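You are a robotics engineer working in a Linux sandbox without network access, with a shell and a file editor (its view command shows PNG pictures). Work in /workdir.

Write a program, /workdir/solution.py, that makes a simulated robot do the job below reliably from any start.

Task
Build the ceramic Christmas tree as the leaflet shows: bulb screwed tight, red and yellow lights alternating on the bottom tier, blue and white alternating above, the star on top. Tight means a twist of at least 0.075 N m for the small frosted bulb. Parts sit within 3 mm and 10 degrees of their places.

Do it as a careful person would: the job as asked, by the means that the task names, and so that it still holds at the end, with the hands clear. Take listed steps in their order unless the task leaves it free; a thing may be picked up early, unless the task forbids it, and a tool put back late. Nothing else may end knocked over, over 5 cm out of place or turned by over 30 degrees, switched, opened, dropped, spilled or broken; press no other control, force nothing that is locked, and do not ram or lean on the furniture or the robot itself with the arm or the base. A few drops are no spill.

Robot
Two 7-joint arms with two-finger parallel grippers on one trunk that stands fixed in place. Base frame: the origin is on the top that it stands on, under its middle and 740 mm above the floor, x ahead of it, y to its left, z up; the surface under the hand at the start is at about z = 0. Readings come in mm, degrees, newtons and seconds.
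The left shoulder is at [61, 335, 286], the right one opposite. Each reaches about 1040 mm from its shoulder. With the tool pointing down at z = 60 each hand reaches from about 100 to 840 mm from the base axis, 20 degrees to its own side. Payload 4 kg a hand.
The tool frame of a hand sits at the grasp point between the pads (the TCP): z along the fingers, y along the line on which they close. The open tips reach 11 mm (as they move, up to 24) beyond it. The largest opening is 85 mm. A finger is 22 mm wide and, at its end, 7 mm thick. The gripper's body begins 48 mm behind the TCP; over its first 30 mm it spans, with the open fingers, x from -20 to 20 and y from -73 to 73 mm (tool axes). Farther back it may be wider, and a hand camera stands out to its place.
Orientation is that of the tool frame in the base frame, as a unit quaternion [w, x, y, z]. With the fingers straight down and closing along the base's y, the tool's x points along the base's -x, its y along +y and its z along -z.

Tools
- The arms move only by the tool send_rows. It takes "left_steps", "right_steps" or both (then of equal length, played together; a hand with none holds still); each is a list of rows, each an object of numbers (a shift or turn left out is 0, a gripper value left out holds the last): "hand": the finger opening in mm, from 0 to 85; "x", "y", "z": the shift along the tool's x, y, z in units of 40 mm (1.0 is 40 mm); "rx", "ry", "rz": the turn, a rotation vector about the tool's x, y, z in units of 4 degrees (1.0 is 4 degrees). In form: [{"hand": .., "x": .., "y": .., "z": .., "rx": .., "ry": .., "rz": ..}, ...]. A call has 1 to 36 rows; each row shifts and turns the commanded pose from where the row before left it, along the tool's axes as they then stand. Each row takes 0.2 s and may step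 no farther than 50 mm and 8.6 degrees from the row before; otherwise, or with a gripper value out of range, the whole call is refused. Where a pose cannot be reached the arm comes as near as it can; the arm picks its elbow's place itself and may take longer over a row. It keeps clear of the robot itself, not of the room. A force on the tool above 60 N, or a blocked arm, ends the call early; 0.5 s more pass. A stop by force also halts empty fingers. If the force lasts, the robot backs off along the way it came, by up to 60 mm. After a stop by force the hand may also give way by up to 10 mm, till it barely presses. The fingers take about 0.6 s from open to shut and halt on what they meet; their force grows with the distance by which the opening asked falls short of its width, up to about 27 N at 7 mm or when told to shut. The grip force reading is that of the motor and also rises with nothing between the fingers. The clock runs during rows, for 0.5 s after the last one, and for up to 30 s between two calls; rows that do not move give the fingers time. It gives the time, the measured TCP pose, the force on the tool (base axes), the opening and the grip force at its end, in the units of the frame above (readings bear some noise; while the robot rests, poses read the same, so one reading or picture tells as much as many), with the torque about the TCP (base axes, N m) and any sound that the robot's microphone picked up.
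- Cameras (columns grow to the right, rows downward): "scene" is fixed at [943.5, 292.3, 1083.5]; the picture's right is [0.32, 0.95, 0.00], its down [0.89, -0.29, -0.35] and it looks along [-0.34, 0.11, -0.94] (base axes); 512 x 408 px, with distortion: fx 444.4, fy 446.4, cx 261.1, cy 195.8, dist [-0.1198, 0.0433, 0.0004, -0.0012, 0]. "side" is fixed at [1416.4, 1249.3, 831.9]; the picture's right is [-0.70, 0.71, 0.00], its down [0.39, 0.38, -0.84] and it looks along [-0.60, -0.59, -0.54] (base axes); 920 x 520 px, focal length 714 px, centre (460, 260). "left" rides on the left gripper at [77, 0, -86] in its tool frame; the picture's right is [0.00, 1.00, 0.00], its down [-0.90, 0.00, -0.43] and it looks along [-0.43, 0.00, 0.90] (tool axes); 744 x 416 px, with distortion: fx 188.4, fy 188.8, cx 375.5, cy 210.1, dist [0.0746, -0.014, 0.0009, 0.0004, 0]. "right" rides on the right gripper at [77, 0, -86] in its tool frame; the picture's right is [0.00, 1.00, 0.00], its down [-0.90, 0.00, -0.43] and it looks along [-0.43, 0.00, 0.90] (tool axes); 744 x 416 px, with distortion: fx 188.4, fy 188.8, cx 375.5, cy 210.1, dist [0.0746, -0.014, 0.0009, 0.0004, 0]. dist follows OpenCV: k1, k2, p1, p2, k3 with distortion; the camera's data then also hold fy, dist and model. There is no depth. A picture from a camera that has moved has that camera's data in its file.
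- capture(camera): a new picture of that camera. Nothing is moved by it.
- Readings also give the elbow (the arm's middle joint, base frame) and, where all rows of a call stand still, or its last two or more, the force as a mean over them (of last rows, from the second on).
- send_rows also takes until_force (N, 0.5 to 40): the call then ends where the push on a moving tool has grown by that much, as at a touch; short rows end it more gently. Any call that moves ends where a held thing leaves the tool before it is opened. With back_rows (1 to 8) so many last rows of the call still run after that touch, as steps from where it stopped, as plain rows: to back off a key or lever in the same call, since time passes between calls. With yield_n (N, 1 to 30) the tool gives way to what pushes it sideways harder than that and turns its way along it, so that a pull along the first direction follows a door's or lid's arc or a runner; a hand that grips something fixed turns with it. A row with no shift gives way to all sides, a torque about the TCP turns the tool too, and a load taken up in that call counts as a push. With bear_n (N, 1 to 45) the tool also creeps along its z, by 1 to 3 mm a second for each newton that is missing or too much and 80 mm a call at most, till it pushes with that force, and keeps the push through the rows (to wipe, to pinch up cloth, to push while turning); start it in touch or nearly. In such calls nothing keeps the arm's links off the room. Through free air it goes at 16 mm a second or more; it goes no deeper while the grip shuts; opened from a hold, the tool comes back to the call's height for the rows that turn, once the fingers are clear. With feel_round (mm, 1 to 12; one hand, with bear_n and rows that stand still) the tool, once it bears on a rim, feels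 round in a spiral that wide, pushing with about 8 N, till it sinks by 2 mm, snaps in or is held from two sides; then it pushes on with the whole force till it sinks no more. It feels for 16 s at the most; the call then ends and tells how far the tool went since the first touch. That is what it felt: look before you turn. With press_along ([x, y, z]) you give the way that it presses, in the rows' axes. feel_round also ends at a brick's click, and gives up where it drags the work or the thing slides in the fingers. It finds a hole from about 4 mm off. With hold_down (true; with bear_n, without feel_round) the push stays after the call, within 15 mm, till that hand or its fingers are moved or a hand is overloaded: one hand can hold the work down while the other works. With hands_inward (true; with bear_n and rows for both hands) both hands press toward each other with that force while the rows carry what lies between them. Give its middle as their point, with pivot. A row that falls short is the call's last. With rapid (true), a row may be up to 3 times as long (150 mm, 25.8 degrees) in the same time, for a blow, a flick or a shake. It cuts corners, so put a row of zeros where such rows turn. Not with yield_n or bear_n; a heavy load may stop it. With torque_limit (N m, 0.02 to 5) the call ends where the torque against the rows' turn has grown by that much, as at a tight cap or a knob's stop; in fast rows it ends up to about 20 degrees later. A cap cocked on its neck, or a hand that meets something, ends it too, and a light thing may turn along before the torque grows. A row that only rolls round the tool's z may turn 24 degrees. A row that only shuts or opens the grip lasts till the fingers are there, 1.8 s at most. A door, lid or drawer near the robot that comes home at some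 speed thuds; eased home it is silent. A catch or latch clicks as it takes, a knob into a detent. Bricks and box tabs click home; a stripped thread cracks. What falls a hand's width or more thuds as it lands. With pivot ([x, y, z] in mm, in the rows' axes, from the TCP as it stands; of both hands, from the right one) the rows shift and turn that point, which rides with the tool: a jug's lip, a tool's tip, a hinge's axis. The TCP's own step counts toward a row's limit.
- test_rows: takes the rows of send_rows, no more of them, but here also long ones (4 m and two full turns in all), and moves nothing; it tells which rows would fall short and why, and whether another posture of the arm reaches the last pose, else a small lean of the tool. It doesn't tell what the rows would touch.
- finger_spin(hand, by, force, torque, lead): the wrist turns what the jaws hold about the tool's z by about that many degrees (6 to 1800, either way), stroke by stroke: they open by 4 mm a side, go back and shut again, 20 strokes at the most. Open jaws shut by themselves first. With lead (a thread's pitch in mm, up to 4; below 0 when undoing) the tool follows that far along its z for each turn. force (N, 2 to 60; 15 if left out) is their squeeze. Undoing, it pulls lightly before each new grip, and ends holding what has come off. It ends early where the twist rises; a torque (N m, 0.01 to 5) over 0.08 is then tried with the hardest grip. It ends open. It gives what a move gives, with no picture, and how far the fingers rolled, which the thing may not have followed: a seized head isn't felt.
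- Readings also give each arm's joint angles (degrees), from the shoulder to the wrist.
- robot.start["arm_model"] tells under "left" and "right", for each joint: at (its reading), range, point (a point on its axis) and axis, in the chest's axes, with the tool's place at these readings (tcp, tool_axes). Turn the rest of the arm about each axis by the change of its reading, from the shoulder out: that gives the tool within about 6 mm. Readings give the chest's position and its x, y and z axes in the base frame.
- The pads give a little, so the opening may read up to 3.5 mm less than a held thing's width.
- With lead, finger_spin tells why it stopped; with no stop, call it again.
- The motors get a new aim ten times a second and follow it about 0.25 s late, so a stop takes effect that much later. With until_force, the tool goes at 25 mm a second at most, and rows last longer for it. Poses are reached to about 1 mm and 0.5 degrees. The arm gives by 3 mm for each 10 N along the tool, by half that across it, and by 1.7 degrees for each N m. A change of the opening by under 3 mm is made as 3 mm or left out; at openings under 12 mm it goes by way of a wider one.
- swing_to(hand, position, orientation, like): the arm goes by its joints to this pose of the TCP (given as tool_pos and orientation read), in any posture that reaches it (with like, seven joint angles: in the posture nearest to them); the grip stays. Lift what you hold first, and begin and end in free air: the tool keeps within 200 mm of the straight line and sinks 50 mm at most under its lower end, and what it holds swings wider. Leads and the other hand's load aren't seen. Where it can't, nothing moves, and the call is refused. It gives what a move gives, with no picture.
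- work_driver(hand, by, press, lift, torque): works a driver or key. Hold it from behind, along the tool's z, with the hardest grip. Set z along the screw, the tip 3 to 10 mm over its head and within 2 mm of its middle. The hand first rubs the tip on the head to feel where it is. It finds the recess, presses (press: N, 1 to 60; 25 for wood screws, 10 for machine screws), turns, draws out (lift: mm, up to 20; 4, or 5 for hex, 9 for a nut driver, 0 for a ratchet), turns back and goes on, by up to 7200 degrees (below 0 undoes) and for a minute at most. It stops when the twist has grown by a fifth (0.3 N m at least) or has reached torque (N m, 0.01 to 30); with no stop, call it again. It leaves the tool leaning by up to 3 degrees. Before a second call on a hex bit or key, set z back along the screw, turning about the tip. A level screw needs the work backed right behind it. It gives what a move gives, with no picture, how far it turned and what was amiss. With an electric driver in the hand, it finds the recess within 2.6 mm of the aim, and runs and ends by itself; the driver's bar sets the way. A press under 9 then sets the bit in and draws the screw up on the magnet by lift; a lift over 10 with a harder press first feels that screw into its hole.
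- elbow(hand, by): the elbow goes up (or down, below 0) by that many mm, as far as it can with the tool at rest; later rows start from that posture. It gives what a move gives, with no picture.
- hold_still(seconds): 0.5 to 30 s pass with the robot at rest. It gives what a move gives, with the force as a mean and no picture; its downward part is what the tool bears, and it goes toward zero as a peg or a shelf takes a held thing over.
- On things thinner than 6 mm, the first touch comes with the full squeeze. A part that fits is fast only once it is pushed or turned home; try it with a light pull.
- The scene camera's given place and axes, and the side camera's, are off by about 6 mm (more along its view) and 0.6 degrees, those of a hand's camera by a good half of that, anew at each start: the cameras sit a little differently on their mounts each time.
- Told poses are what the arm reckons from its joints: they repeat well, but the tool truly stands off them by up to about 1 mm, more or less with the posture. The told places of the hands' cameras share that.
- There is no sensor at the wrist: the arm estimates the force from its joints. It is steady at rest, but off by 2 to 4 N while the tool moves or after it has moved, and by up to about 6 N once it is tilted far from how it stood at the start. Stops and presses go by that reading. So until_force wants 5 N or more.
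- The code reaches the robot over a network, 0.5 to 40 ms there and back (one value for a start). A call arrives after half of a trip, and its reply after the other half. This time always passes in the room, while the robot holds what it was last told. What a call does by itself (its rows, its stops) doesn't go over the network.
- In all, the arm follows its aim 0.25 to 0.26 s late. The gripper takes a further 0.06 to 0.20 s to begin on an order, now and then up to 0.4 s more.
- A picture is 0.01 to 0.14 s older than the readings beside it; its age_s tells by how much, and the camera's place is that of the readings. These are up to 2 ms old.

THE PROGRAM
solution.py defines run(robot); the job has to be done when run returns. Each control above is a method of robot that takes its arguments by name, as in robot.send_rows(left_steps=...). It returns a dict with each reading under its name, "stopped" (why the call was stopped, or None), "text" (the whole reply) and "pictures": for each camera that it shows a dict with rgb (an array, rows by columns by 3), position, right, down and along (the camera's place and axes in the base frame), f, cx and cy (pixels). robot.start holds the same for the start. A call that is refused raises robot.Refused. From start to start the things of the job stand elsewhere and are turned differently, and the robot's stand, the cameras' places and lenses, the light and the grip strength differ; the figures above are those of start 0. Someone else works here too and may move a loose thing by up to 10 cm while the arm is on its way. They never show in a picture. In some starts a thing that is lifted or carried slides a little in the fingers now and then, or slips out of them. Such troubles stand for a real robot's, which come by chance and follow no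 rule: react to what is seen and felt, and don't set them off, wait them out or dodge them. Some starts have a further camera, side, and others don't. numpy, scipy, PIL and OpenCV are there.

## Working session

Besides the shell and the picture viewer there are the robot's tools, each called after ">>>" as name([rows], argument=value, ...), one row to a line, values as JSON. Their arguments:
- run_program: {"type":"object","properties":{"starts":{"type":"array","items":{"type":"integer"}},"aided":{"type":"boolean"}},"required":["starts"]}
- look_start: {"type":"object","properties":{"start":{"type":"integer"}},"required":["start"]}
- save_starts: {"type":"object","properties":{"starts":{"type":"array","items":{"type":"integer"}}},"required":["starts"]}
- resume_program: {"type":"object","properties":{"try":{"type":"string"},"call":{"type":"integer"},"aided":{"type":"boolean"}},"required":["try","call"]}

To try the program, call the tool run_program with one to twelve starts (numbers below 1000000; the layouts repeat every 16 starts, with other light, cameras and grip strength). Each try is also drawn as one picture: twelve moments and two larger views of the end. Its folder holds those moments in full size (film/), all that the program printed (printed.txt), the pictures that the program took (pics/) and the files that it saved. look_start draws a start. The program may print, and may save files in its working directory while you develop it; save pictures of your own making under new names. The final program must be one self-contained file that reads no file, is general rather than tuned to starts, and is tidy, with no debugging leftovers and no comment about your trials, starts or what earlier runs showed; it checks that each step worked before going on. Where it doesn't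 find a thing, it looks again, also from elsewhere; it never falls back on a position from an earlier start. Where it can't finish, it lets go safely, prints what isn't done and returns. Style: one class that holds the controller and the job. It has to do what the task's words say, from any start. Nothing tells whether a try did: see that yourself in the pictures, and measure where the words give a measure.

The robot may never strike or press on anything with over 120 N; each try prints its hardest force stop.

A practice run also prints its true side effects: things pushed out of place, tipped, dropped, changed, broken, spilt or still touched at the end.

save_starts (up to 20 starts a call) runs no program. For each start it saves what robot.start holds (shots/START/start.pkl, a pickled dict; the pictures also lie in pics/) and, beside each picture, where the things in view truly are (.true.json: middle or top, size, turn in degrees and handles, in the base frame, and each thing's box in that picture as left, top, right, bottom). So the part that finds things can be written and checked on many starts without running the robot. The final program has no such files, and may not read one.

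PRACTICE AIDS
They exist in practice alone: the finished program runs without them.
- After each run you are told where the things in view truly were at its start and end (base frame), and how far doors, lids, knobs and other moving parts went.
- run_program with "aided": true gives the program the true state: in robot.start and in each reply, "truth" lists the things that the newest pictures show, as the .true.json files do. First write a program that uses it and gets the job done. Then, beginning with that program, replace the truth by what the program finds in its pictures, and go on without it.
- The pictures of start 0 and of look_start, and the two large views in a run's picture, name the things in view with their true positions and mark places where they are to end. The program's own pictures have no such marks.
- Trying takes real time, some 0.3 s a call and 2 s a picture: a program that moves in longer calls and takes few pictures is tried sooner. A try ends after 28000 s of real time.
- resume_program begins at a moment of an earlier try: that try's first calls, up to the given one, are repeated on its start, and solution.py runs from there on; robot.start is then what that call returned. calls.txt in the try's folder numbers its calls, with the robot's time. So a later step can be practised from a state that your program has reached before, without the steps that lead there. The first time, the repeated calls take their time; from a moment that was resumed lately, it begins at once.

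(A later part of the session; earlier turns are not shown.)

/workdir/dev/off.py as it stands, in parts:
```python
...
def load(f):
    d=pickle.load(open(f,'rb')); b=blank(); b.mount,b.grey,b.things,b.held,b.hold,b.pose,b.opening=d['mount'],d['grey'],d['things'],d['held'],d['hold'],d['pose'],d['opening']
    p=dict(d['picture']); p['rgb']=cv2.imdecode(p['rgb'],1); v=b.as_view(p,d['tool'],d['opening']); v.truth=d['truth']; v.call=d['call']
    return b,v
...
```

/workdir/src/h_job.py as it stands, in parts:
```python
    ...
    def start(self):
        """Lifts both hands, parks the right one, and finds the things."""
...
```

```bash
cd /workdir && cat src/e_move.py src/f_plan.py
```

```text
    # ------------------------------------------------------------------ keeping clear

    def obstacles(self, but=()):
        """The table, the furniture and the known things as prisms."""
        prisms = [(600, 400, 0, 900, 900, 0, 0)]
        prisms += [((x0 + x1) / 2, (y0 + y1) / 2, 0, (x1 - x0) / 2, (y1 - y0) / 2, 0, top) for (x0, x1), (y0, y1), top in FURNITURE]
        for thing in self.things:
            if thing is not self.held and not any(thing is other for other in but):
                prisms += self.prisms(thing)
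        return np.array(prisms)

    def bulk_points(self, thing):
        """Points all over a thing, in its own frame."""
        if thing.kind in BULK:
            return np.vstack([self.ring(radius, height, 48) for radius, top in BULK[thing.kind] for height in (0, top)])
        return np.vstack([corners for _, corners in self.convex_parts(thing)] + [np.zeros((1, 3))])

    def hand_gaps(self, pose, points, prisms):
        """The gaps between prisms and the arm, with these points of the tool's frame, at a pose."""
        prisms = prisms[self.gaps(pose[:3], prisms)[0] < 320]
        points = self.on(self.frame(pose), points)
        beside, above = self.gaps(points[points[:, 2] < prisms[:, 6].max() + 30], prisms)
        arm_beside, arm_above = self.gaps(self.posture(pose)[0], prisms)
        return np.r_[beside, arm_beside - 65], np.r_[above, arm_above - 65]

    def headroom(self, pose, prisms, opening, margin=10):
        """How far the hand, with what it holds, can come down from a pose and still keep its margin; below 0 it is too low."""
        points = self.hand_points(round(opening))
        if self.held:
            points = np.r_[points, self.on(self.inverse(self.hold), self.bulk_points(self.held))]
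        margins = np.where(prisms[:, 6] > 100, 4, margin)
        prisms = prisms + np.outer(margins, (0, 0, 0, 0, 0, 1, 1))
        beside, above = self.hand_gaps(pose, points, prisms)
        return above[beside < 0].min()

    def strain(self, pose):
        """How awkward a pose is for the arm; infinite where it is out of reach."""
        _, stretch, (twist, bend, roll) = self.posture(pose)
        if stretch > 722 or abs(twist) > 125 or not 12 < bend < 113 or abs(roll) > 168:
            return np.inf
        return (max(stretch - 670, 0) / 15 + max(abs(roll) - 135, 0) / 15 + max(bend - 100, 25 - bend, 0) / 5
                + max(abs(twist) - 80, 0) / 20)

    def cost(self, pose, opening, prisms, rise):
        """How awkward and how tight a pose is that is come to from rise above it."""
        strain = max(self.strain(pose), self.strain(self.raised(pose, rise)))
        if strain == np.inf:
            return strain
        beside, above = self.hand_gaps(pose, self.hand_points(opening), prisms)
        room = np.maximum(beside - 1.5, 2.5 * above)
        if room.min() < 0.3:
            return np.inf
        return strain + max(6 - room[:, 1:].min(), 0) ** 2 / 6 + abs(self.unwound(pose)[3] - self.pose[3]) / 200

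    # ------------------------------------------------------------------ moving

    @staticmethod
    def raised(pose, by):
        return pose + np.r_[0, 0, by, 0, 0, 0]

    def unwound(self, pose, roll=None):
        """The same pose with its yaw counted so that the last joint stays within its range between any two poses."""
        roll = self.posture(pose)[2][2] if roll is None else roll
        yaw = self.heading(self.on(self.frame(pose), -WRIST * UP) - self.shoulder) - roll - 170
        return np.r_[pose[:3], yaw + self.wrap(pose[3] - yaw), pose[4:]]

    def tool_pose(self, hand):
        w, x, y, z = self.reply[hand + "_orientation"]
        return self.pose_of(Record(p=self.reply[hand + "_tool_pos"], R=Rotation.from_quat((x, y, z, w)).as_matrix()))

    def read(self, reply):
        self.reply = reply
        self.pose = self.unwound(self.tool_pose("left"), reply["left_joint angles"][6])
        self.opening = reply["left_gripper_width"]
        if self.held:
            vars(self.held).update(vars(self.chain(self.frame(self.pose), self.inverse(self.hold))))

    def rows(self, poses, step):
        """The rows that lead from pose to pose, with a halt at each."""
        rows = []
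        for start, end in zip(poses, poses[1:]):
            count = int(max(np.linalg.norm((end - start)[:3]) / step, np.abs(end - start)[3:].sum() / 8.4)) + 1
            marks = [self.frame(pose) for pose in np.linspace(start, end, count + 1)]
            for here, there in zip(marks, marks[1:]):
                change = self.chain(self.inverse(here), there)
                values = np.r_[change.p / 40, Rotation.from_matrix(change.R).as_rotvec(degrees=True) / 4]
                rows.append(dict(zip(("x", "y", "z", "rx", "ry", "rz"), values.tolist())))
            rows.append({})
        return rows

    def send(self, rows, hand="left", **options):
        """Sends rows until they end or the robot stops, and notices where the held thing has slipped out."""
        for first in range(0, len(rows), 36):
            try:
                self.read(self.robot.send_rows(**{hand + "_steps": rows[first:first + 36]}, **options))
            except self.robot.Refused as refusal:
                raise RuntimeError(f"a move was refused: {refusal}") from refusal
            if self.held and self.opening < self.width - 4:
                slipped, self.held = self.held, None
                self.lose(slipped)
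                raise RuntimeError(f"the {slipped.kind} slipped out of the fingers")
            if self.reply["stopped"]:
                break

    def move(self, *poses, step=40, opening=None):
        """Moves through free air."""
        rows = self.rows([self.pose] + [self.unwound(pose) for pose in poses], step)
        if opening is not None:
            rows[0]["hand"] = opening
        self.send(rows)
        if self.reply["stopped"] or np.linalg.norm((self.pose - poses[-1])[:3]) > 8:
            raise RuntimeError(f"the hand didn't get to its place ({self.reply['stopped']})")

    def feel(self, pose, step, force):
        """Moves slowly towards a pose until the hand meets something. Returns how far it stayed short."""
        self.send(self.rows([self.pose, self.unwound(pose)], step), until_force=force)
        return np.linalg.norm((self.pose - pose)[:3])

    def grip(self, opening):
        self.send([{"hand": opening}])

    def route(self, waypoints, opening, least):
        """A way over these poses at the lowest height that clears everything, and its length; infinite if out of reach."""
        count = [int(max(np.linalg.norm((b - a)[:2]) / 12, np.abs(b - a)[3:].max() / 8)) + 2 for a, b in zip(waypoints, waypoints[1:])]
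        marks = np.vstack([np.linspace(a, b, n) for a, b, n in zip(waypoints, waypoints[1:], count)])
        prisms = self.obstacles()
        marks[:, 2] = max([least] + [pose[2] - self.headroom(pose, prisms, opening) for pose in marks])
        if any(self.strain(pose) == np.inf for pose in marks[1:-1]):
            return np.inf, None
        way = [np.r_[pose[:2], max(pose[2], marks[0, 2]), pose[3:]] for pose in waypoints]
        return np.linalg.norm(np.diff(marks[:, :2], axis=0), axis=1).sum() + 5 * marks[0, 2], way

    def travel(self, goal, opening=None, least=0):
        """Goes to a pose, or as low over it as leaves room all round."""
        start, goal = self.pose, self.unwound(goal)

        def inward(pose):
            offset = np.r_[max(pose[0], 500), pose[1]] - self.shoulder[:2]
            return np.r_[self.shoulder[:2] + offset * min(1, 600 / np.linalg.norm(offset)), 0, pose[3], 0, 0]

        width = max(self.opening, opening or 0)
        length, way = self.route([start, goal], width, least)
        if way is None or way[-1][2] > max(start[2], goal[2]) + 40:
            detour = self.route([start, inward(start), inward(goal), goal], width, least)
            way = detour[1] if detour[0] < length else way
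        if way is None:
            raise RuntimeError("there is no clear way for the hand")
        way.append(self.raised(goal, max(-self.headroom(goal, self.obstacles(), width), 0)))
        way = [pose for before, pose in zip([start] + way, way) if np.abs(pose - before).max() > 0.5]
        if way:
            self.move(*way, opening=opening)

    def withdraw(self, by):
        self.move(self.raised(self.pose, by), step=20)

    # ------------------------------------------------------------------ looking

    def look(self):
        return self.as_view(self.robot.capture(camera="left")["pictures"]["left"], self.frame(self.pose), self.opening)

    def look_from(self, x, y, yaw, height=260):
        """A view with the camera straight over a place."""
        def pose_at(turn, tilt):
            angles = (yaw + turn, 0, tilt)
            pose = np.r_[(x, y, height) - self.hand_axes(angles) @ (77, 0, -86), angles]
            return self.raised(pose, max(-self.headroom(pose, prisms, self.opening, 25), 0))

        prisms = self.obstacles()
        poses = [(pose_at(turn, tilt), abs(turn) / 30 + abs(tilt + 8) / 5) for turn in range(-180, 180, 30) for tilt in (-8, 8, -24)]
        pose = min(poses, key=lambda entry: self.strain(entry[0]) + entry[0][2] / 30 + entry[1])[0]
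        self.travel(pose, least=height - 110)
        return self.look()

    def survey(self):
        """Looks over the whole table, sets up the camera and finds all things."""
        views, calibrated = [], False
        for shift in ((0, 0), (25, 60), (-20, -50)):
            views += [self.look_from(x + shift[0], y + shift[1], yaw) for x, y, yaw in SURVEY]
            calibrated = calibrated or self.calibrate(views)
            self.take_stock(views)
            if calibrated and not self.missing():
                break
        x, y, _ = self.one("tray").p
        if not self.calibrate(views + [self.look_from(x, y, yaw, 170) for yaw in (-270, -190, -110, -30)]):
            raise RuntimeError("the tray's holes, by which the camera is set up, are not to be made out")

    def lose(self, thing):
        """Forgets a thing that isn't where it was, and all that sits on it."""
        self.things = [other for other in self.things if other is not thing]
        for other in self.things:
            if other.seat and other.seat.host is thing:
                self.lose(other)
        self.lost_at = thing.p

    def search(self):
        """Looks for the missing things, first round the place where one was lost, then all over the table."""
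        (x0, x1), (y0, y1) = TABLE
        near = [(np.clip(x, x0 + 70, x1 - 50), np.clip(y, y0 + 130, y1 - 50), None) for x, y, _ in self.ring(60, 0, 3, self.lost_at)]
        views = []
        for places in (near, SURVEY):
            if self.missing():
                views += [self.look_from(x, y, self.pose[3] if yaw is None else yaw) for x, y, yaw in places]
                self.take_stock(views)

    # ------------------------------------------------------------------ choosing grips and places

    @staticmethod
    def seat(host, position, depth, period=15, spare=0.0, R=np.eye(3)):
        """A place on a host, or on the table. A thing enters it by depth, and may be let go spare above it."""
        return Record(host=host, p=np.array(position, float), R=R, depth=depth, turns=range(0, 360, period), spare=spare)

    def seat_frame(self, seat, turn=0):
        return self.chain(*[seat.host] if seat.host else [], seat, self.thing(None, (0, 0, 0), turn))

    def seated(self, kind, colour, seat, turn=0):
        thing = self.thing(kind, (0, 0, 0), 0, colour)
        vars(thing).update(vars(self.seat_frame(seat, turn)), seat=seat)
        return thing

    def free(self, seats):
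        return [seat for seat in seats if not any(
            thing.seat and thing.seat.host is seat.host and np.allclose(thing.seat.p, seat.p) for thing in self.things)]

    def tray_seats(self):
        return self.free([self.seat(tray, hole - 12 * UP, 12, spare=5) for tray in self.all_of("tray") for hole in TRAY_HOLES])

    def hand_pose(self, frame, hold):
        return self.pose_of(self.chain(frame, hold))

    def peek_pose(self, thing, pose):
        """From a held tier's last pose, one in which the camera looks past the tier at what it is to go on."""
        back = self.hand_axes((pose[3], 0, 0))[:, 0] * max(BULK[thing.kind][0][0] + 30, 77)
        return pose + np.r_[70 * UP - back, 0, 0, 0]

    def placing(self, thing, hold, width, seats):
        """The easiest (cost, seat, turn) at which the hand can put in a thing that it holds like this."""
        prisms, opening = self.obstacles([thing]), round(width + 8)
        best = (np.inf, None, None)
        for seat in seats:
            for turn in seat.turns:
                pose = self.raised(self.hand_pose(self.seat_frame(seat, turn), hold), seat.spare)
                cost = self.cost(pose, opening, prisms, 45)
                if thing.kind in TIERS and seat.host and cost < best[0]:
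                    cost += self.cost(self.peek_pose(thing, pose), opening, prisms, 0)
                best = min(best, (cost, seat, turn), key=lambda entry: entry[0])
            if best[0] < 0.8:
                break
        return best

    def taking(self, thing, style, prisms):
        """The easiest way to take a thing in this style."""
        tilt, x, z, along, width = style
        axes = self.hand_axes((0, 0, tilt))
        turns = GRIPS[thing.kind].turns if self.upright(thing) else (0 if tilt > 0 else 180,)
        holds = [self.chain(self.thing(None, (0, 0, 0), turn), Record(p=along * UP - axes @ (x, 0, z), R=axes)) for turn in turns]
        best = Record(cost=np.inf)
        for tightness, spare in enumerate(GRIPS[thing.kind].spares):
            for hold in holds if best.cost > 2 else ():
                cost = tightness + self.cost(self.hand_pose(thing, hold), round(width + spare), prisms, 55)
                if cost < best.cost:
                    best = Record(cost=cost, hold=hold, along=along, width=width, opening=width + spare)
        return best

    def plan(self, thing, seats):
        """The easiest grip on a thing with which it can also be put in one of the seats, or None."""
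        grips, prisms = GRIPS[thing.kind], self.obstacles([thing])
        styles = grips.upright if self.upright(thing) else grips.standing_up if self.upright(seats[0]) else grips.shifting
        best = Record(cost=np.inf)
        for rank, style in enumerate(styles):
            if best.cost < 1 + 0.5 * rank:
                break
            option = self.taking(thing, style, prisms)
            option.cost += 0.5 * rank
            if option.cost < best.cost:
                option.cost += self.placing(thing, option.hold, option.width, seats)[0]
                best = min(best, option, key=lambda option: option.cost)
        return best if best.cost < np.inf else None

    def laying_seats(self, thing):
        """Clear places on the table, near a lying thing, from which it could be stood up with ease."""
        spots = np.array([(x, y, 0) for x in range(460, 701, 30) for y in range(120, 801, 30)], float)
        spots = spots[~self.covered(spots, [other for other in self.things if other is not thing], 45)]
        prisms, seats = self.obstacles([thing]), []
        for spot, heading in product(sorted(spots, key=lambda spot: np.linalg.norm(spot - thing.p)), range(0, 360, 30)):
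            laid = self.laid(thing.kind, spot, heading)
            if self.taking(laid, GRIPS[thing.kind].standing_up[0], prisms).cost < 1.5:
                seats.append(self.seat(None, laid.p, 0, 180, R=laid.R))
                if len(seats) == 6:
                    break
        return seats
```

```bash
cd /workdir && cat src/g_hand.py src/h_job.py src/z_run.py dev/debug.py dev/off.py dev/ed.py dev/mk.sh
```

```text
    # ------------------------------------------------------------------ taking and placing

    def refit(self, thing, view, sway=0):
        """Corrects a thing's pose, and that of all on it, from a view; gives it up as lost if it isn't there."""
        before = self.inverse(thing)
        view = Record(**{**vars(view), "free": view.free.copy()})
        for other in self.things:
            if other is self.held or other.seat and other.seat.host is thing:
                self.hide(view, self.on(other, self.bulk_points(other)))
        round_ = thing.kind in ("base", "peg", "bulb") and self.upright(thing)
        if thing.kind in BULK:
            thing.p = np.r_[thing.p[:2], self.level(thing)]
        if self.fit(thing, [view], (2, 2, 1.0 * (thing.kind in BULK), sway, sway, 0 if round_ else 3)) < 0.4:
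            self.lose(thing)
            raise RuntimeError(f"the {thing.kind} isn't where it was")
        self.carry_along(thing, self.chain(thing, before))

    def level(self, thing):
        """The height at which a thing's foot belongs."""
        return thing.seat.p[2] + self.level(thing.seat.host) if thing.seat else 0.0

    def carry_along(self, host, change):
        for thing in self.things:
            if thing.seat and thing.seat.host is host:
                vars(thing).update(vars(self.chain(change, thing)))
                self.carry_along(thing, change)

    def refit_held(self, view):
        """Finds how the held thing sits in the fingers now."""
        tier = self.held.kind in TIERS
        self.fit(self.held, [view], (1.5, 0.5, 1.5, 1, 2, 3) if tier else (0.7, 0.3, 1.5, 1, 3, 0), view.tool.R, 0.03)
        self.hold = self.chain(self.inverse(self.held), view.tool)

    def reach(self, thing, plan):
        """Brings the open fingers round a thing, after a close look at it."""
        self.travel(self.raised(self.hand_pose(thing, plan.hold), 55), plan.opening)
        self.refit(thing, self.look())
        pose = self.hand_pose(thing, plan.hold)
        self.move(np.r_[pose[:2], self.pose[2], pose[3:]])
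        if self.feel(pose, 5, 8) > 3 and self.feel(pose, 2, 8) > 3:
            self.lose(thing)
            raise RuntimeError(f"the fingers met something on their way to the {thing.kind}")

    def pick(self, thing, plan):
        self.reach(thing, plan)
        self.grip(0)
        if abs(self.opening - plan.width) > 3:
            self.lose(thing)
            raise RuntimeError(f"the fingers didn't close on the {thing.kind}")
        tool = self.frame(self.pose)
        across = tool.R[:, 1]
        thing.p = thing.p + across * (across @ (tool.p - self.on(thing, plan.along * UP)))
        self.held, self.hold, self.width, thing.seat = thing, self.chain(self.inverse(thing), tool), self.opening, None
        self.move(self.raised(self.pose, 18), step=6)

    def over_seat(self, seat, turn, height, offset=(0, 0)):
        """The pose that holds the held thing at a height over its place in a seat."""
        return self.hand_pose(self.seat_frame(seat, turn), self.hold) + np.r_[offset, height, 0, 0, 0]

    def line_up(self, seat):
        view = self.look()
        self.refit_held(view)
        if seat.host:
            self.refit(seat.host, view)
        return view

    def height_in(self, seat):
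        return (self.held.p - self.seat_frame(seat).p)[2]

    def insert(self, seat, turn):
        """Lowers the held thing into a seat. Where it meets the rim, looks again and tries a little to the side."""
        force = 10 if self.held.kind in TIERS else 6
        for offset in [(0, 0), (0, 0), *self.ring(1.5, 0, 5)[:, :2], *self.ring(3, 0, 8)[:, :2]]:
            self.feel(self.over_seat(seat, turn, seat.depth + 4, offset), 5, force)
            self.feel(self.over_seat(seat, turn, seat.spare - 3, offset), 1.5, force)
            if seat.spare + 2.5 < self.height_in(seat) < seat.depth - 5:
                self.feel(self.over_seat(seat, turn, seat.spare - 3, offset), 1, force + 6)
            if self.height_in(seat) < max(seat.spare + 2.5, seat.depth - 7):
                return
            # A picture leaves open how far off a small thing is; that it stands on the rim settles it.
            sight = self.held.p - self.line_up(seat).eye
            if self.held.kind not in TIERS:
                self.held.p = self.held.p + sight / sight[2] * np.clip(seat.depth - 0.3 - self.height_in(seat), -4, 4)
                self.hold = self.chain(self.inverse(self.held), self.frame(self.pose))
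            self.move(self.raised(self.pose, 5), step=5)
        raise RuntimeError(f"the {self.held.kind} doesn't go into its place")

    def place(self, seats):
        thing = self.held
        _, seat, turn = self.placing(thing, self.hold, self.width, seats)
        if seat is None:
            raise RuntimeError(f"the {thing.kind} can't be brought to its place")
        if thing.kind in TIERS and seat.host:
            self.travel(self.peek_pose(thing, self.over_seat(seat, turn, 0)))
            self.line_up(seat)
            self.travel(self.over_seat(seat, turn, seat.depth + 12))
        else:
            self.travel(self.over_seat(seat, turn, seat.depth + (25 if thing.kind == "star" else 12)))
            self.line_up(seat)
        self.insert(seat, turn)
        self.held = None
        self.grip(self.width + 8)
        vars(thing).update(vars(self.seat_frame(seat, turn)), seat=seat if seat.host else None)
        self.withdraw(45)
        self.refit(thing, self.look())

    # ------------------------------------------------------------------ the job

    def moves(self, things, goals):
        """The moves (thing, seats) that may get one of these things towards the goals, the most direct first."""
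        for thing in things:
            yield thing, goals
        for thing in things:
            if thing.kind == "peg" and not thing.seat:
                yield thing, self.tray_seats()
        for thing in things:
            if not self.upright(thing):
                yield thing, self.laying_seats(thing)
        for thing, peg in product(things, self.loose_lights()):
            if not peg.seat and 0 < np.linalg.norm(peg.p - thing.p) < 80:
                yield peg, self.tray_seats()

    def bring(self, things, goals):
        """Makes the next move that gets one of these things towards one of the goals. Returns whether it got there."""
        for thing, seats in self.moves(things, goals):
            plan = seats and self.plan(thing, seats)
            if plan:
                self.pick(thing, plan)
                self.place(seats)
                return seats is goals
        raise RuntimeError(f"there is no grip on the {things[0].kind}" if things else "a part is not to be seen")

    def persist(self, step, *arguments):
        """Repeats a step, which returns whether it is done, and recovers from what goes wrong in it."""
        troubles = 0
        for _ in range(30):
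            try:
                if step(*arguments):
                    return
            except RuntimeError as trouble:
                print(f"Trouble: {trouble}.")
                troubles += 1
                if troubles > 7:
                    raise
                self.recover()
        raise RuntimeError("a step doesn't come to an end")

    def recover(self):
        if not self.held:
            self.grip(min(self.opening + 14, 85))
        self.withdraw(40)
        self.search()

    def loose_lights(self, colour=None):
        lights = [peg for peg in self.all_of("peg", colour) if not peg.seat or peg.seat.host.kind == "tray"]
        return sorted(lights, key=lambda peg: (self.upright(peg), peg.seat is not None, np.linalg.norm(peg.p - self.pose[:3])))

    def stack_seats(self, kind):
        host, height, depth, period = STACK[kind]
        return [self.seat(self.one(host), height * UP, depth, period)]

    def stack(self, kind):
        return self.bring([self.one(kind)], self.stack_seats(kind))

    def clear_base(self):
        """Parks in the tray a light that the large tier would cover or hem in."""
        close = [peg for peg in self.loose_lights() if not peg.seat
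                 and np.linalg.norm((self.on(peg, 20 * UP) - self.one("base").p)[:2]) < (112 if self.upright(peg) else 140)]
        if close:
            self.bring(close, self.tray_seats())
        return not close

    def screw_bulb(self):
        bulb = self.one("bulb")
        if not bulb.seat:
            self.stack("bulb")
            return False
        hold = Record(p=49 * UP, R=self.hand_axes((0, 0, 0)))
        holds = [self.chain(self.thing(None, (0, 0, 0), turn), hold) for turn in range(0, 360, 10)]
        vars(bulb).update(vars(self.seat_frame(bulb.seat)))
        hold = min(holds, key=lambda hold: abs(self.posture(self.hand_pose(bulb, hold))[2][2]))
        self.travel(self.raised(self.hand_pose(bulb, hold), 55), 36)
        self.refit(self.one("base"), self.look())
        pose = self.hand_pose(bulb, hold)
        self.move(np.r_[pose[:2], self.pose[2], pose[3:]])
        if self.feel(pose, 5, 8) > 3:
            raise RuntimeError("the fingers met something on their way to the bulb")
        for _ in range(3):
            self.read(self.robot.finger_spin(hand="left", by=1000, torque=TIGHT, lead=2.5, force=20))
            if "twist" in self.reply["text"].split("stopped")[-1]:
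                break
        sunk = pose[2] - self.pose[2]
        self.withdraw(45)
        bulb.p = bulb.p - sunk * UP
        return True

    def set_light(self, kind, colours):
        """Sets the next light into a tier, the two colours by turns. Returns whether the tier is full."""
        tier = self.one(kind)
        for first, colour in enumerate(colours):
            sockets = self.sockets(kind) * (1, 1, 0) + 10 * UP
            seats = self.free([self.seat(tier, socket, 11.5) for socket in sockets[first::2]])
            if seats:
                self.bring(self.loose_lights(colour), seats)
                return False
        return True

    def start(self):
        """Lifts both hands, parks the right one, and finds the things."""
        for hand in ("left", "right"):
            pose = self.tool_pose(hand)
            way = [pose, self.raised(pose, max(340 - pose[2], 1))] + [np.r_[400, -250, 340, 0, 0, 0]] * (hand == "right")
            self.send(self.rows(way, 40), hand)
        self.move(np.r_[540, 720, 340, -20, 0, 0])
        self.survey()

    def build(self):
        self.start()
        self.persist(self.screw_bulb)
        self.persist(self.clear_base)
        self.persist(self.stack, "large")
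        self.persist(self.set_light, "large", ("yellow", "red"))
        self.persist(self.stack, "medium")
        medium, large = self.one("medium"), self.one("large")
        medium.R = medium.R @ self.turn("z", -60 * round(self.heading(large.R.T @ medium.R[:, 0]) / 60))
        self.persist(self.set_light, "medium", ("white", "blue"))
        self.persist(self.stack, "top")
        self.persist(self.stack, "star")
        self.withdraw(40)


def run(robot):
    TreeBuilder(robot).build()


import sys, pickle, time, traceback
np.set_printoptions(suppress=True, precision=1, linewidth=250)


LOG = open("log.txt", "w")


class Debug(TreeBuilder):
    n = 0
    def log(self, *a):
        print(f"[{self.reply['t']:.0f}|{self.calls}]", *a, file=LOG, flush=True)
    calls = 0
    def read(self, reply):
        self.calls += 1
        super().read(reply)
        if reply.get("stopped") and "as much as was asked" not in reply["stopped"]:
            self.log("STOP", reply["stopped"][:110], reply["left_ft_force"], self.pose)
        for line in reply["text"].split("\n"):
            if "sound" in line or "heard" in line or "micro" in line:
                self.log("SOUND", line)
    def look(self):
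        self.calls += 1
        r = self.robot.capture(camera="left")
        self.truth = r.get("truth") or []
        view = self.as_view(r["pictures"]["left"], self.frame(self.pose), self.opening)
        view.n = self.n
        ok, jpg = cv2.imencode(".png", view.picture["rgb"])
        pickle.dump(dict(picture={**view.picture, "rgb": jpg}, tool=view.tool, opening=self.opening, mount=self.mount, grey=self.grey,
                         things=self.things, held=self.held, hold=self.hold, truth=self.truth, pose=self.pose, call=self.calls), open(f"v{self.n:03d}.pkl", "wb"))
        self.n += 1
        return view
    def error(self, thing):
        mid = {"peg": 18, "base": 23, "large": 30.5, "medium": 29, "top": 31}.get(thing.kind)
        name = thing.colour + " peg" if thing.colour else thing.kind
        T = [t for t in self.truth if name in t["name"]]
        if not T or mid is None:
            return ""
        c = self.on(thing, mid * UP)
        t = min(T, key=lambda t: np.linalg.norm(c - t["centre"]))
        return f"err {c - t['centre']} truetilt {t['tilt']}"
    def name(self, t):
        return (t.colour or "") + t.kind
    def refit(self, thing, view, *a):
        p, R = thing.p, thing.R
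        try:
            super().refit(thing, view, *a)
        finally:
            self.log(f"  v{view.n} refit", self.name(thing), f"seen {thing.seen:.2f}/{thing.sharp:.1f} d", thing.p - p, Rotation.from_matrix(thing.R @ R.T).as_rotvec(degrees=True), self.error(thing))
    def refit_held(self, view):
        t = self.held; p, R = t.p, t.R
        super().refit_held(view)
        self.log(f"  v{view.n} held", self.name(t), f"seen {t.seen:.2f}/{t.sharp:.1f} d", (t.p - p) @ view.tool.R, Rotation.from_matrix(t.R @ R.T).as_rotvec(degrees=True) @ view.tool.R, self.error(t), "w", self.opening)
    def pick(self, thing, plan):
        self.log("PICK", self.name(thing), thing.p, "lying" * int(thing.R[2, 2] < .5), "pose", self.hand_pose(thing, plan.hold).round(), f"cost {plan.cost:.1f} open", plan.opening)
        super().pick(thing, plan)
    def insert(self, seat, turn):
        self.log("  insert", seat.host and seat.host.kind, self.over_seat(seat, turn, 0).round(), "j", np.round(self.reply["left_joint angles"]))
        self.into = seat
        try:
            super().insert(seat, turn)
        finally:
            self.into = None
    into = None
    def feel(self, pose, step, force):
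        short = super().feel(pose, step, force)
        if self.into and step < 2:
            self.log("    poke at", self.held.p - self.seat_frame(self.into).p, bool(self.reply["stopped"]))
        elif short > 1.5 or self.reply["stopped"]:
            self.log("    feel short", (self.pose - pose)[:3], self.reply["left_ft_force"], bool(self.reply["stopped"]))
        return short
    def recover(self):
        self.log("TROUBLE", sys.exc_info()[1], self.pose)
        super().recover()
    def calibrate(self, views):
        ok = super().calibrate(views)
        self.log("CALIB", ok, np.round(self.mount, 2).tolist())
        return ok
    def take_stock(self, views):
        before = list(self.things); t0 = time.process_time()
        super().take_stock(views)
        new = [t for t in self.things if not any(t is b for b in before)]
        self.log("STOCK", len(views), "missing", self.missing(), f"cpu {time.process_time() - t0:.0f}",
                 [f"{self.name(t)} {t.p} {t.seen:.2f}" for t in new if len(new) < 5 or t.seen < .85])


class Spy:
    def __init__(self, robot):
        self.r = robot
    def __getattr__(self, name):
        return getattr(self.r, name)
    def finger_spin(self, **k):
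        r = self.r.finger_spin(**k)
        print("SPIN", k, r["text"].split("\n")[-3:], r["left_tool_pos"], file=LOG)
        return r


def run(robot):
    b = Debug(Spy(robot))
    try:
        b.build()
    except Exception:
        b.log(traceback.format_exc()); print("CRASH", sys.exc_info()[1])
    b.log("END cpu", round(time.process_time()))
import sys,pickle,numpy as np,cv2,glob,time
from scipy.spatial.transform import Rotation as Rot
np.set_printoptions(suppress=True,precision=2,linewidth=200)
exec(''.join(open(f).read() for f in sorted(glob.glob('/workdir/src/[a-y]_*.py'))),globals())
def blank():
    b=TreeBuilder.__new__(TreeBuilder); b.mount=np.zeros(6); b.grey=np.array([150,135,120.]); b.random=np.random.default_rng(0); b.held=None; b.things=[]; b.shoulder=np.array([61,335,286.]); b.pose=np.array([550,500,200,-180,0,0.]); b.opening=85; return b
def vw(b,f):
    p=pickle.load(open(f,'rb')); q=p['left_orientation']
    v=b.as_view(p,Record(p=np.array(p['left_tool_pos']),R=Rot.from_quat(q[1:]+q[:1]).as_matrix()),p['left_gripper_width']); return v
def truth(V):
    T={}
    for v in V:
        for t in v.picture['truth']: T[(t['name'],tuple(t['centre']))]=t
    return list(T.values())
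def draw(b,v,things,sc=3,box=None,mask=False):
    im=(255*(v.picture['rgb'][...,::-1]/255)**.8).astype(np.uint8)
    if mask: im[v.free==0,2]=im[v.free==0,2]//2+70
    im=cv2.resize(im,None,fx=sc,fy=sc,interpolation=cv2.INTER_CUBIC)
    for t in things:
        for _,name,P,st in b.edges(t,[v],1):
            uv=(b.project(v,b.on(t,P))+.5)*sc-.5
            for a in uv: cv2.circle(im,(int(round(a[0])),int(round(a[1]))),0 if sc<4 else 1,(255,0,255) if t.colour!='red' else (255,255,0),-1)
    if box is not None: im=im[box[1]*sc:box[3]*sc,box[0]*sc:box[2]*sc]
    return im
def around(b,v,t,half,sc):
    u,w=b.project(v,b.on(t,[0,0,20])).round().astype(int); u=np.clip(u,half,744-half);w=np.clip(w,half,416-half)
    return draw(b,v,[t],sc,(u-half,w-half,u+half,w+half))
def sheet(ims,cols,out='/workdir/v/a.png'):
    h=max(i.shape[0] for i in ims);w=max(i.shape[1] for i in ims)
    W=np.zeros((h*-(-len(ims)//cols),w*cols,3),np.uint8)
    for k,i in enumerate(ims): W[h*(k//cols):h*(k//cols)+i.shape[0],w*(k%cols):w*(k%cols)+i.shape[1]]=i
    cv2.imwrite(out,W)
def load(f):
    d=pickle.load(open(f,'rb')); b=blank(); b.mount,b.grey,b.things,b.held,b.hold,b.pose,b.opening=d['mount'],d['grey'],d['things'],d['held'],d['hold'],d['pose'],d['opening']
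    p=dict(d['picture']); p['rgb']=cv2.imdecode(p['rgb'],1); v=b.as_view(p,d['tool'],d['opening']); v.truth=d['truth']; v.call=d['call']
    return b,v
def nearest(b,v,kinds=('peg',)):
    if b.held: return b.held
    return min([t for t in b.things if t.kind in kinds],key=lambda t:np.linalg.norm(t.p[:2]-v.tool.p[:2]))
def sub(f,a,b):
    f='/workdir/src/'+f; s=open(f).read(); assert s.count(a)==1,(f,a,s.count(a)); open(f,'w').write(s.replace(a,b))
def between(f,a,b,new):
    f='/workdir/src/'+f; s=open(f).read(); assert s.count(a)==1,(f,a,s.count(a)); i=s.index(a); j=s.index(b,i+1) if b else len(s); open(f,'w').write(s[:i]+new+s[j:])
#!/bin/bash
cd /workdir
if [ "$1" = final ]; then cat src/*.py > solution.py; else cat src/[a-y]_*.py dev/debug.py > solution.py; fi
python3 -m py_compile solution.py && wc -l solution.py
```

```bash
cd /workdir && ls runs/ | tail -20; for s in 14 3 7; do echo == $s; cut -c1-220 runs/014_start$s/log.txt | head -60; done
```

```text
012_start0
012_start10
012_start11
012_start12
012_start13
012_start14
012_start15
012_start9
013_start0
013_start5
014_start1
014_start11
014_start13
014_start14
014_start15
014_start2
014_start3
014_start4
014_start6
014_start7
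== 14
[33|26] CALIB True [5.05, -0.69, 0.18, 0.15, 0.23, -0.2]
[33|26] STOCK 11 missing [('top', None)] cpu 24 ['medium [624.9 288.6   0. ] 0.83']
[90|48] STOCK 22 missing [('top', None)] cpu 2 []
== 3
[32|26] CALIB True [-1.22, 1.7, -0.19, 0.19, 0.31, 0.18]
[32|26] STOCK 11 missing [] cpu 23 ['large [564.6  61.9  -0. ] 0.81', 'medium [633.5 264.    0. ] 0.79']
[65|34] CALIB True [-0.88, 0.96, -0.02, 0.04, 0.25, 0.21]
[65|34] PICK bulb [553.8 550.8  11. ] lying pose [553. 554.  27. 109.   0.  -0.] cost 6.0 open 25.5
[73|36]   v15 refit bulb seen 1.00/3.3 d [0.2 0.1 0. ] [0.  0.  0.1] 
[81|42]   v16 held bulb seen 0.96/2.3 d [-0.   0.1  0.7] [-0.1 -1.2  0. ]  w 11.9
[81|42]   insert None [625. 484.  28. 120.  -0.  -1.] j [-35.  60. -41.  74.  41.  61.  49.]
[84|44]     poke at [ 0.3 -0.  -0.5] False
[86|47]   v17 refit bulb seen 1.00/3.1 d [-2.1 -1.3  0. ] [0. 0. 0.] 
[86|47] PICK bulb [624.9 479.2  11. ] lying pose [602. 518.  26. 120.   0. -50.] cost 0.7 open 35.6
[89|49]   v18 refit bulb seen 1.00/3.3 d [0.4 0.  0. ] [ 0.   0.  -0.1] 
[94|51]     feel short [2.3 2.8 5.3] [-1.4, -0.5, -2.3] False
[96|52]     feel short [ 0.9 -0.7  2.1] [-0.4, -0.8, -1.3] False
[99|54] TROUBLE the hand didn't get to its place (None) [ 600.4  515.3   37.9 -239.9    0.9  -50.3]
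[100|55] Traceback (most recent call last):
  File "solution.py", line 1093, in persist
    if step(*arguments):
       ~~~~^^^^^^^^^^^^
  File "solution.py", line 1131, in screw_bulb
    self.stack("bulb")
    ~~~~~~~~~~^^^^^^^^
  File "solution.py", line 1118, in stack
    return self.bring([self.one(kind)], self.stack_seats(kind))
           ~~~~~~~~~~^^^^^^^^^^^^^^^^^^^^^^^^^^^^^^^^^^^^^^^^^^
  File "solution.py", line 1083, in bring
    self.pick(thing, plan)
    ~~~~~~~~~^^^^^^^^^^^^^
  File "solution.py", line 1241, in pick
    super().pick(thing, plan)
    ~~~~~~~~~~~~^^^^^^^^^^^^^
  File "solution.py", line 1009, in pick
    self.move(self.raised(self.pose, 18), step=6)
    ~~~~~~~~~^^^^^^^^^^^^^^^^^^^^^^^^^^^^^^^^^^^^
  File "solution.py", line 776, in move
    raise RuntimeError(f"the hand didn't get to its place ({self.reply['stopped']})")
RuntimeError: the hand didn't get to its place (None)

During handling of the above exception, another exception occurred:

Traceback (most recent call last):
  File "solution.py", line 1286, in run
    b.build()
    ~~~~~~~^^
  File "solution.py", line 1174, in build
    self.persist(self.screw_bulb)
    ~~~~~~~~~~~~^^^^^^^^^^^^^^^^^
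  File "solution.py", line 1100, in persist
    self.recover()
    ~~~~~~~~~~~~^^
  File "solution.py", line 1259, in recover
    super().recover()
    ~~~~~~~~~~~~~~~^^
  File "solution.py", line 1107, in recover
    self.search()
    ~~~~~~~~~~~^^
  File "solution.py", line 862, in search
    near = [(np.clip(x, x0 + 70, x1 - 50), np.clip(y, y0 + 130, y1 - 50), None) for x, y, _ in self.ring(60, 0, 3, self.lost_at)]
                                                                                               ~~~~~~~~~^^^^^^^^^^^^^^^^^^^^^^^^
  File "solution.py", line 161, in ring
    return np.c_[centre[0] + radius * np.cos(angles), centre[1] + radius * np.sin(angles), np.full(count, height)]
== 7
[33|26] CALIB True [-0.29, -2.38, 0.8, -0.14, 0.13, 0.11]
[33|26] STOCK 11 missing [] cpu 22 ['large [606.8  89.6   0. ] 0.85', 'medium [629.2 285.    0. ] 0.83']
[65|34] CALIB True [-0.61, -2.83, 0.78, -0.24, 0.18, 0.12]
[65|34] PICK bulb [508.5 818.7  11. ] lying pose [ 541.  830.   28. -161.    0.   -0.] cost 2.7 open 35.6
[71|36]   v15 refit bulb seen 1.00/3.3 d [-0.5  0.2  0. ] [ 0.   0.  -0.5] 
[83|42]   v16 held bulb seen 0.93/2.0 d [-0.   0.4  2.4] [-0.  3. -0.]  w 21.4
[83|42]   insert None [610. 419.  29.  90.   0.   3.] j [-23.  53. -24.  80.  24.  52.  82.]
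[86|44]     poke at [-0.3  0.7 -0.4] False
[89|47]   v17 refit bulb seen 0.99/3.1 d [1.5 1.4 0. ] [0.  0.  0.4] 
[89|47] PICK bulb [611.5 455.4  11. ] lying pose [612. 411.  26. -90.   0. -50.] cost 0.9 open 35.6
[96|49]   v18 refit bulb seen 1.00/3.3 d [-0.4  0.4  0. ] [-0.  -0.   0.7] 
[100|51]     feel short [1.3 1.1 9.2] [-0.7, 0.5, -0.2] True
[102|52]     feel short [1.7 1.1 8.2] [-0.3, 2.3, 1.8] True
[102|52] TROUBLE the fingers met something on their way to the bulb [613.6 412.   34.2 -89.1   0.5 -49.2]
[110|60] STOCK 3 missing [] cpu 1 ['bulb [611.3 454.9  11. ] 1.00']
[110|60] PICK bulb [611.3 454.9  11. ] lying pose [612. 410.  26. -89.   0. -50.] cost 0.0 open 35.6
[113|62]   v22 refit bulb seen 1.00/3.2 d [-0.4  0.8  0. ] [-0.   0.   0.5] 
[118|64]     feel short [0.7 1.  8.4] [-0.6, -0.6, -1.1] True
[119|65]     feel short [1.3 1.4 7.9] [-0.2, -0.1, 0.4] True
[119|65] TROUBLE the fingers met something on their way to the bulb [613.2 412.2  33.9 -88.6   0.5 -49.6]
[127|73] STOCK 3 missing [] cpu 1 ['bulb [611.3 454.9  11. ] 1.00']
[127|73] PICK bulb [611.3 454.9  11. ] lying pose [612. 410.  26. -89.   0. -50.] cost 0.0 open 35.6
[130|75]   v26 refit bulb seen 1.00/3.1 d [-0.3  0.9  0. ] [0.  0.  0.3] 
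[134|77]     feel short [0.4 0.1 9. ] [-1.6, -1.4, 2.2] True
[136|78]     feel short [-0.6  0.1  7.8] [-2.0, 0.9, 1.4] True
[136|78] TROUBLE the fingers met something on their way to the bulb [611.3 411.1  33.8 -88.9   0.  -49.6]
[144|86] STOCK 3 missing [] cpu 1 ['bulb [611.6 454.9  11. ] 1.00']
[144|86] PICK bulb [611.6 454.9  11. ] lying pose [612. 410.  26. -89.   0. -50.] cost 0.0 open 35.6
[147|88]   v30 refit bulb seen 1.00/3.1 d [-0.4  0.9  0. ] [0.  0.  0.4] 
[150|90]     feel short [0.2 0.2 8.1] [-1.3, -0.4, -1.4] True
[152|91]     feel short [1.  0.9 5.9] [-1.6, -0.4, 0.3] True
[152|91] TROUBLE the fingers met something on their way to the bulb [612.9 411.8  31.9 -89.2   0.4 -48.7]
[160|99] STOCK 3 missing [] cpu 1 ['bulb [611.4 454.9  11. ] 1.00']
[160|99] PICK bulb [611.4 454.9  11. ] lying pose [612. 410.  26. -89.   0. -50.] cost 0.0 open 35.6
[163|101]   v34 refit bulb seen 1.00/3.1 d [-0.3  0.6  0. ] [0.  0.  0.3] 
[167|103]     feel short [0.5 1.6 6.2] [-1.1, -0.6, -0.7] True
[169|104]     feel short [1.2 1.5 4.9] [-1.3, -0.2, -0.6] True
[169|104] TROUBLE the fingers met something on their way to the bulb [613.1 412.1  30.9 -88.7   0.3 -48.7]
[177|112] STOCK 3 missing [] cpu 1 ['bulb [611.6 454.9  11. ] 1.00']
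[177|112] PICK bulb [611.6 454.9  11. ] lying pose [612. 410.  26. -89.   0. -50.] cost 0.0 open 35.6
[180|114]   v38 refit bulb seen 1.00/3.2 d [-0.3  0.8  0. ] [0.  0.  0.6] 
[184|116]     feel short [0.6 1.6 7. ] [-2.0, 1.5, 0.0] True
[186|117]     feel short [1.4 1.2 4.6] [-1.3, 3.3, 7.2] False
[186|117] TROUBLE the fingers met something on their way to the bulb [613.5 412.   30.6 -89.    0.3 -48.6]
[195|125] STOCK 3 missing [] cpu 1 ['bulb [611.4 454.9  11. ] 1.00']
[195|125] PICK bulb [611.4 454.9  11. ] lying pose [612. 410.  26. -89.   0. -50.] cost 0.0 open 35.6
[198|127]   v42 refit bulb seen 1.00/3.2 d [-0.4  0.5  0. ] [-0.  -0.   0.3] 
[202|129]     feel short [1.5 1.8 6.1] [-1.4, 0.4, -0.5] True
[204|130]     feel short [1.2 1.1 4.3] [-1.9, 0.3, 0.1] True
[204|130] TROUBLE the fingers met something on their way to the bulb [612.9 411.6  30.3 -88.8   0.1 -48.3]
[212|138] STOCK 3 missing [] cpu 1 ['bulb [611.3 454.9  11. ] 1.00']
[212|138] PICK bulb [611.3 454.9  11. ] lying pose [612. 410.  26. -89.   0. -50.] cost 0.0 open 35.6
[215|140]   v46 refit bulb seen 1.00/3.1 d [-0.6  0.5  0. ] [0.  0.  0.5] 
[219|142]     feel short [2.1 1.8 7.1] [-0.9, -0.6, -0.9] True
[220|143]     feel short [1.1 1.7 5. ] [-1.3, -0.1, 0.4] True
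[220|143] Traceback (most recent call last):
  File "solution.py", line 1286, in run
    b.build()
    ~~~~~~~^^
  File "solution.py", line 1174, in build
```

```bash
cd /workdir && ls runs/014_start7 | grep -v '^v[0-9]' ; ls runs/014_start7/film; sed -n 48,56p runs/014_start3/calls.txt | cut -c1-300; tail -3 runs/014_start14/calls.txt | cut -c1-300; cat runs/014_start14/printed.txt | tail; python3 - <<'E'
import pickle
d=pickle.load(open('shots/0/start.pkl','rb'))
print(d['arm_model']['left'])
E
```

```text
calls.txt
film
film.png
log.txt
pics
printed.txt
solution.py
00_0s.png
01_13s.png
02_33s.png
03_65s.png
04_83s.png
05_96s.png
06_114s.png
07_130s.png
08_154s.png
09_174s.png
10_206s.png
11_220s.png
48 88.8 s capture
49 91.4 s send_rows
50 94.5 s send_rows
51 96.0 s send_rows
52 97.1 s send_rows
53 98.6 s send_rows
54 100.0 s send_rows
67 120.8 s capture
68 123.3 s send_rows
69 123.3 s capture
{'at': [13.85, 8.56, 48.14, 93.08, -6.74, 81.15, -145.12], 'range': [[-175.0, 175.0], [-126.0, 126.0], [-175.0, 175.0], [2.0, 145.0], [-175.0, 175.0], [-117.0, 117.0], [-175.0, 175.0]], 'point': [[60.0, 330.0, -128.3], [61.3, 335.2, 0.0], [93.2, 333.9, 208.1], [127.2, 321.2, 415.4], [299.5, 434.0, 382.9], [385.4, 493.8, 366.8], [386.2, 493.1, 199.4]], 'axis': [[0.0, 0.0, -1.0], [0.2393, 0.9709, 0.0], [0.1446, -0.0356, 0.9889], [-0.5554, 0.8241, 0.1109], [0.81, 0.5664, -0.1523], [-0.5737, 0.8191, -0.0052], [0.0042, -0.0034, -1.0]], 'slides': [False, False, False, False, False, False, False], 'tcp': [386.8, 492.6, 57.3], 'tool_axes': [[-1.0, -0.0022, -0.0042], [-0.0022, 1.0, -0.0034], [0.0042, -0.0034, -1.0]]}
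```

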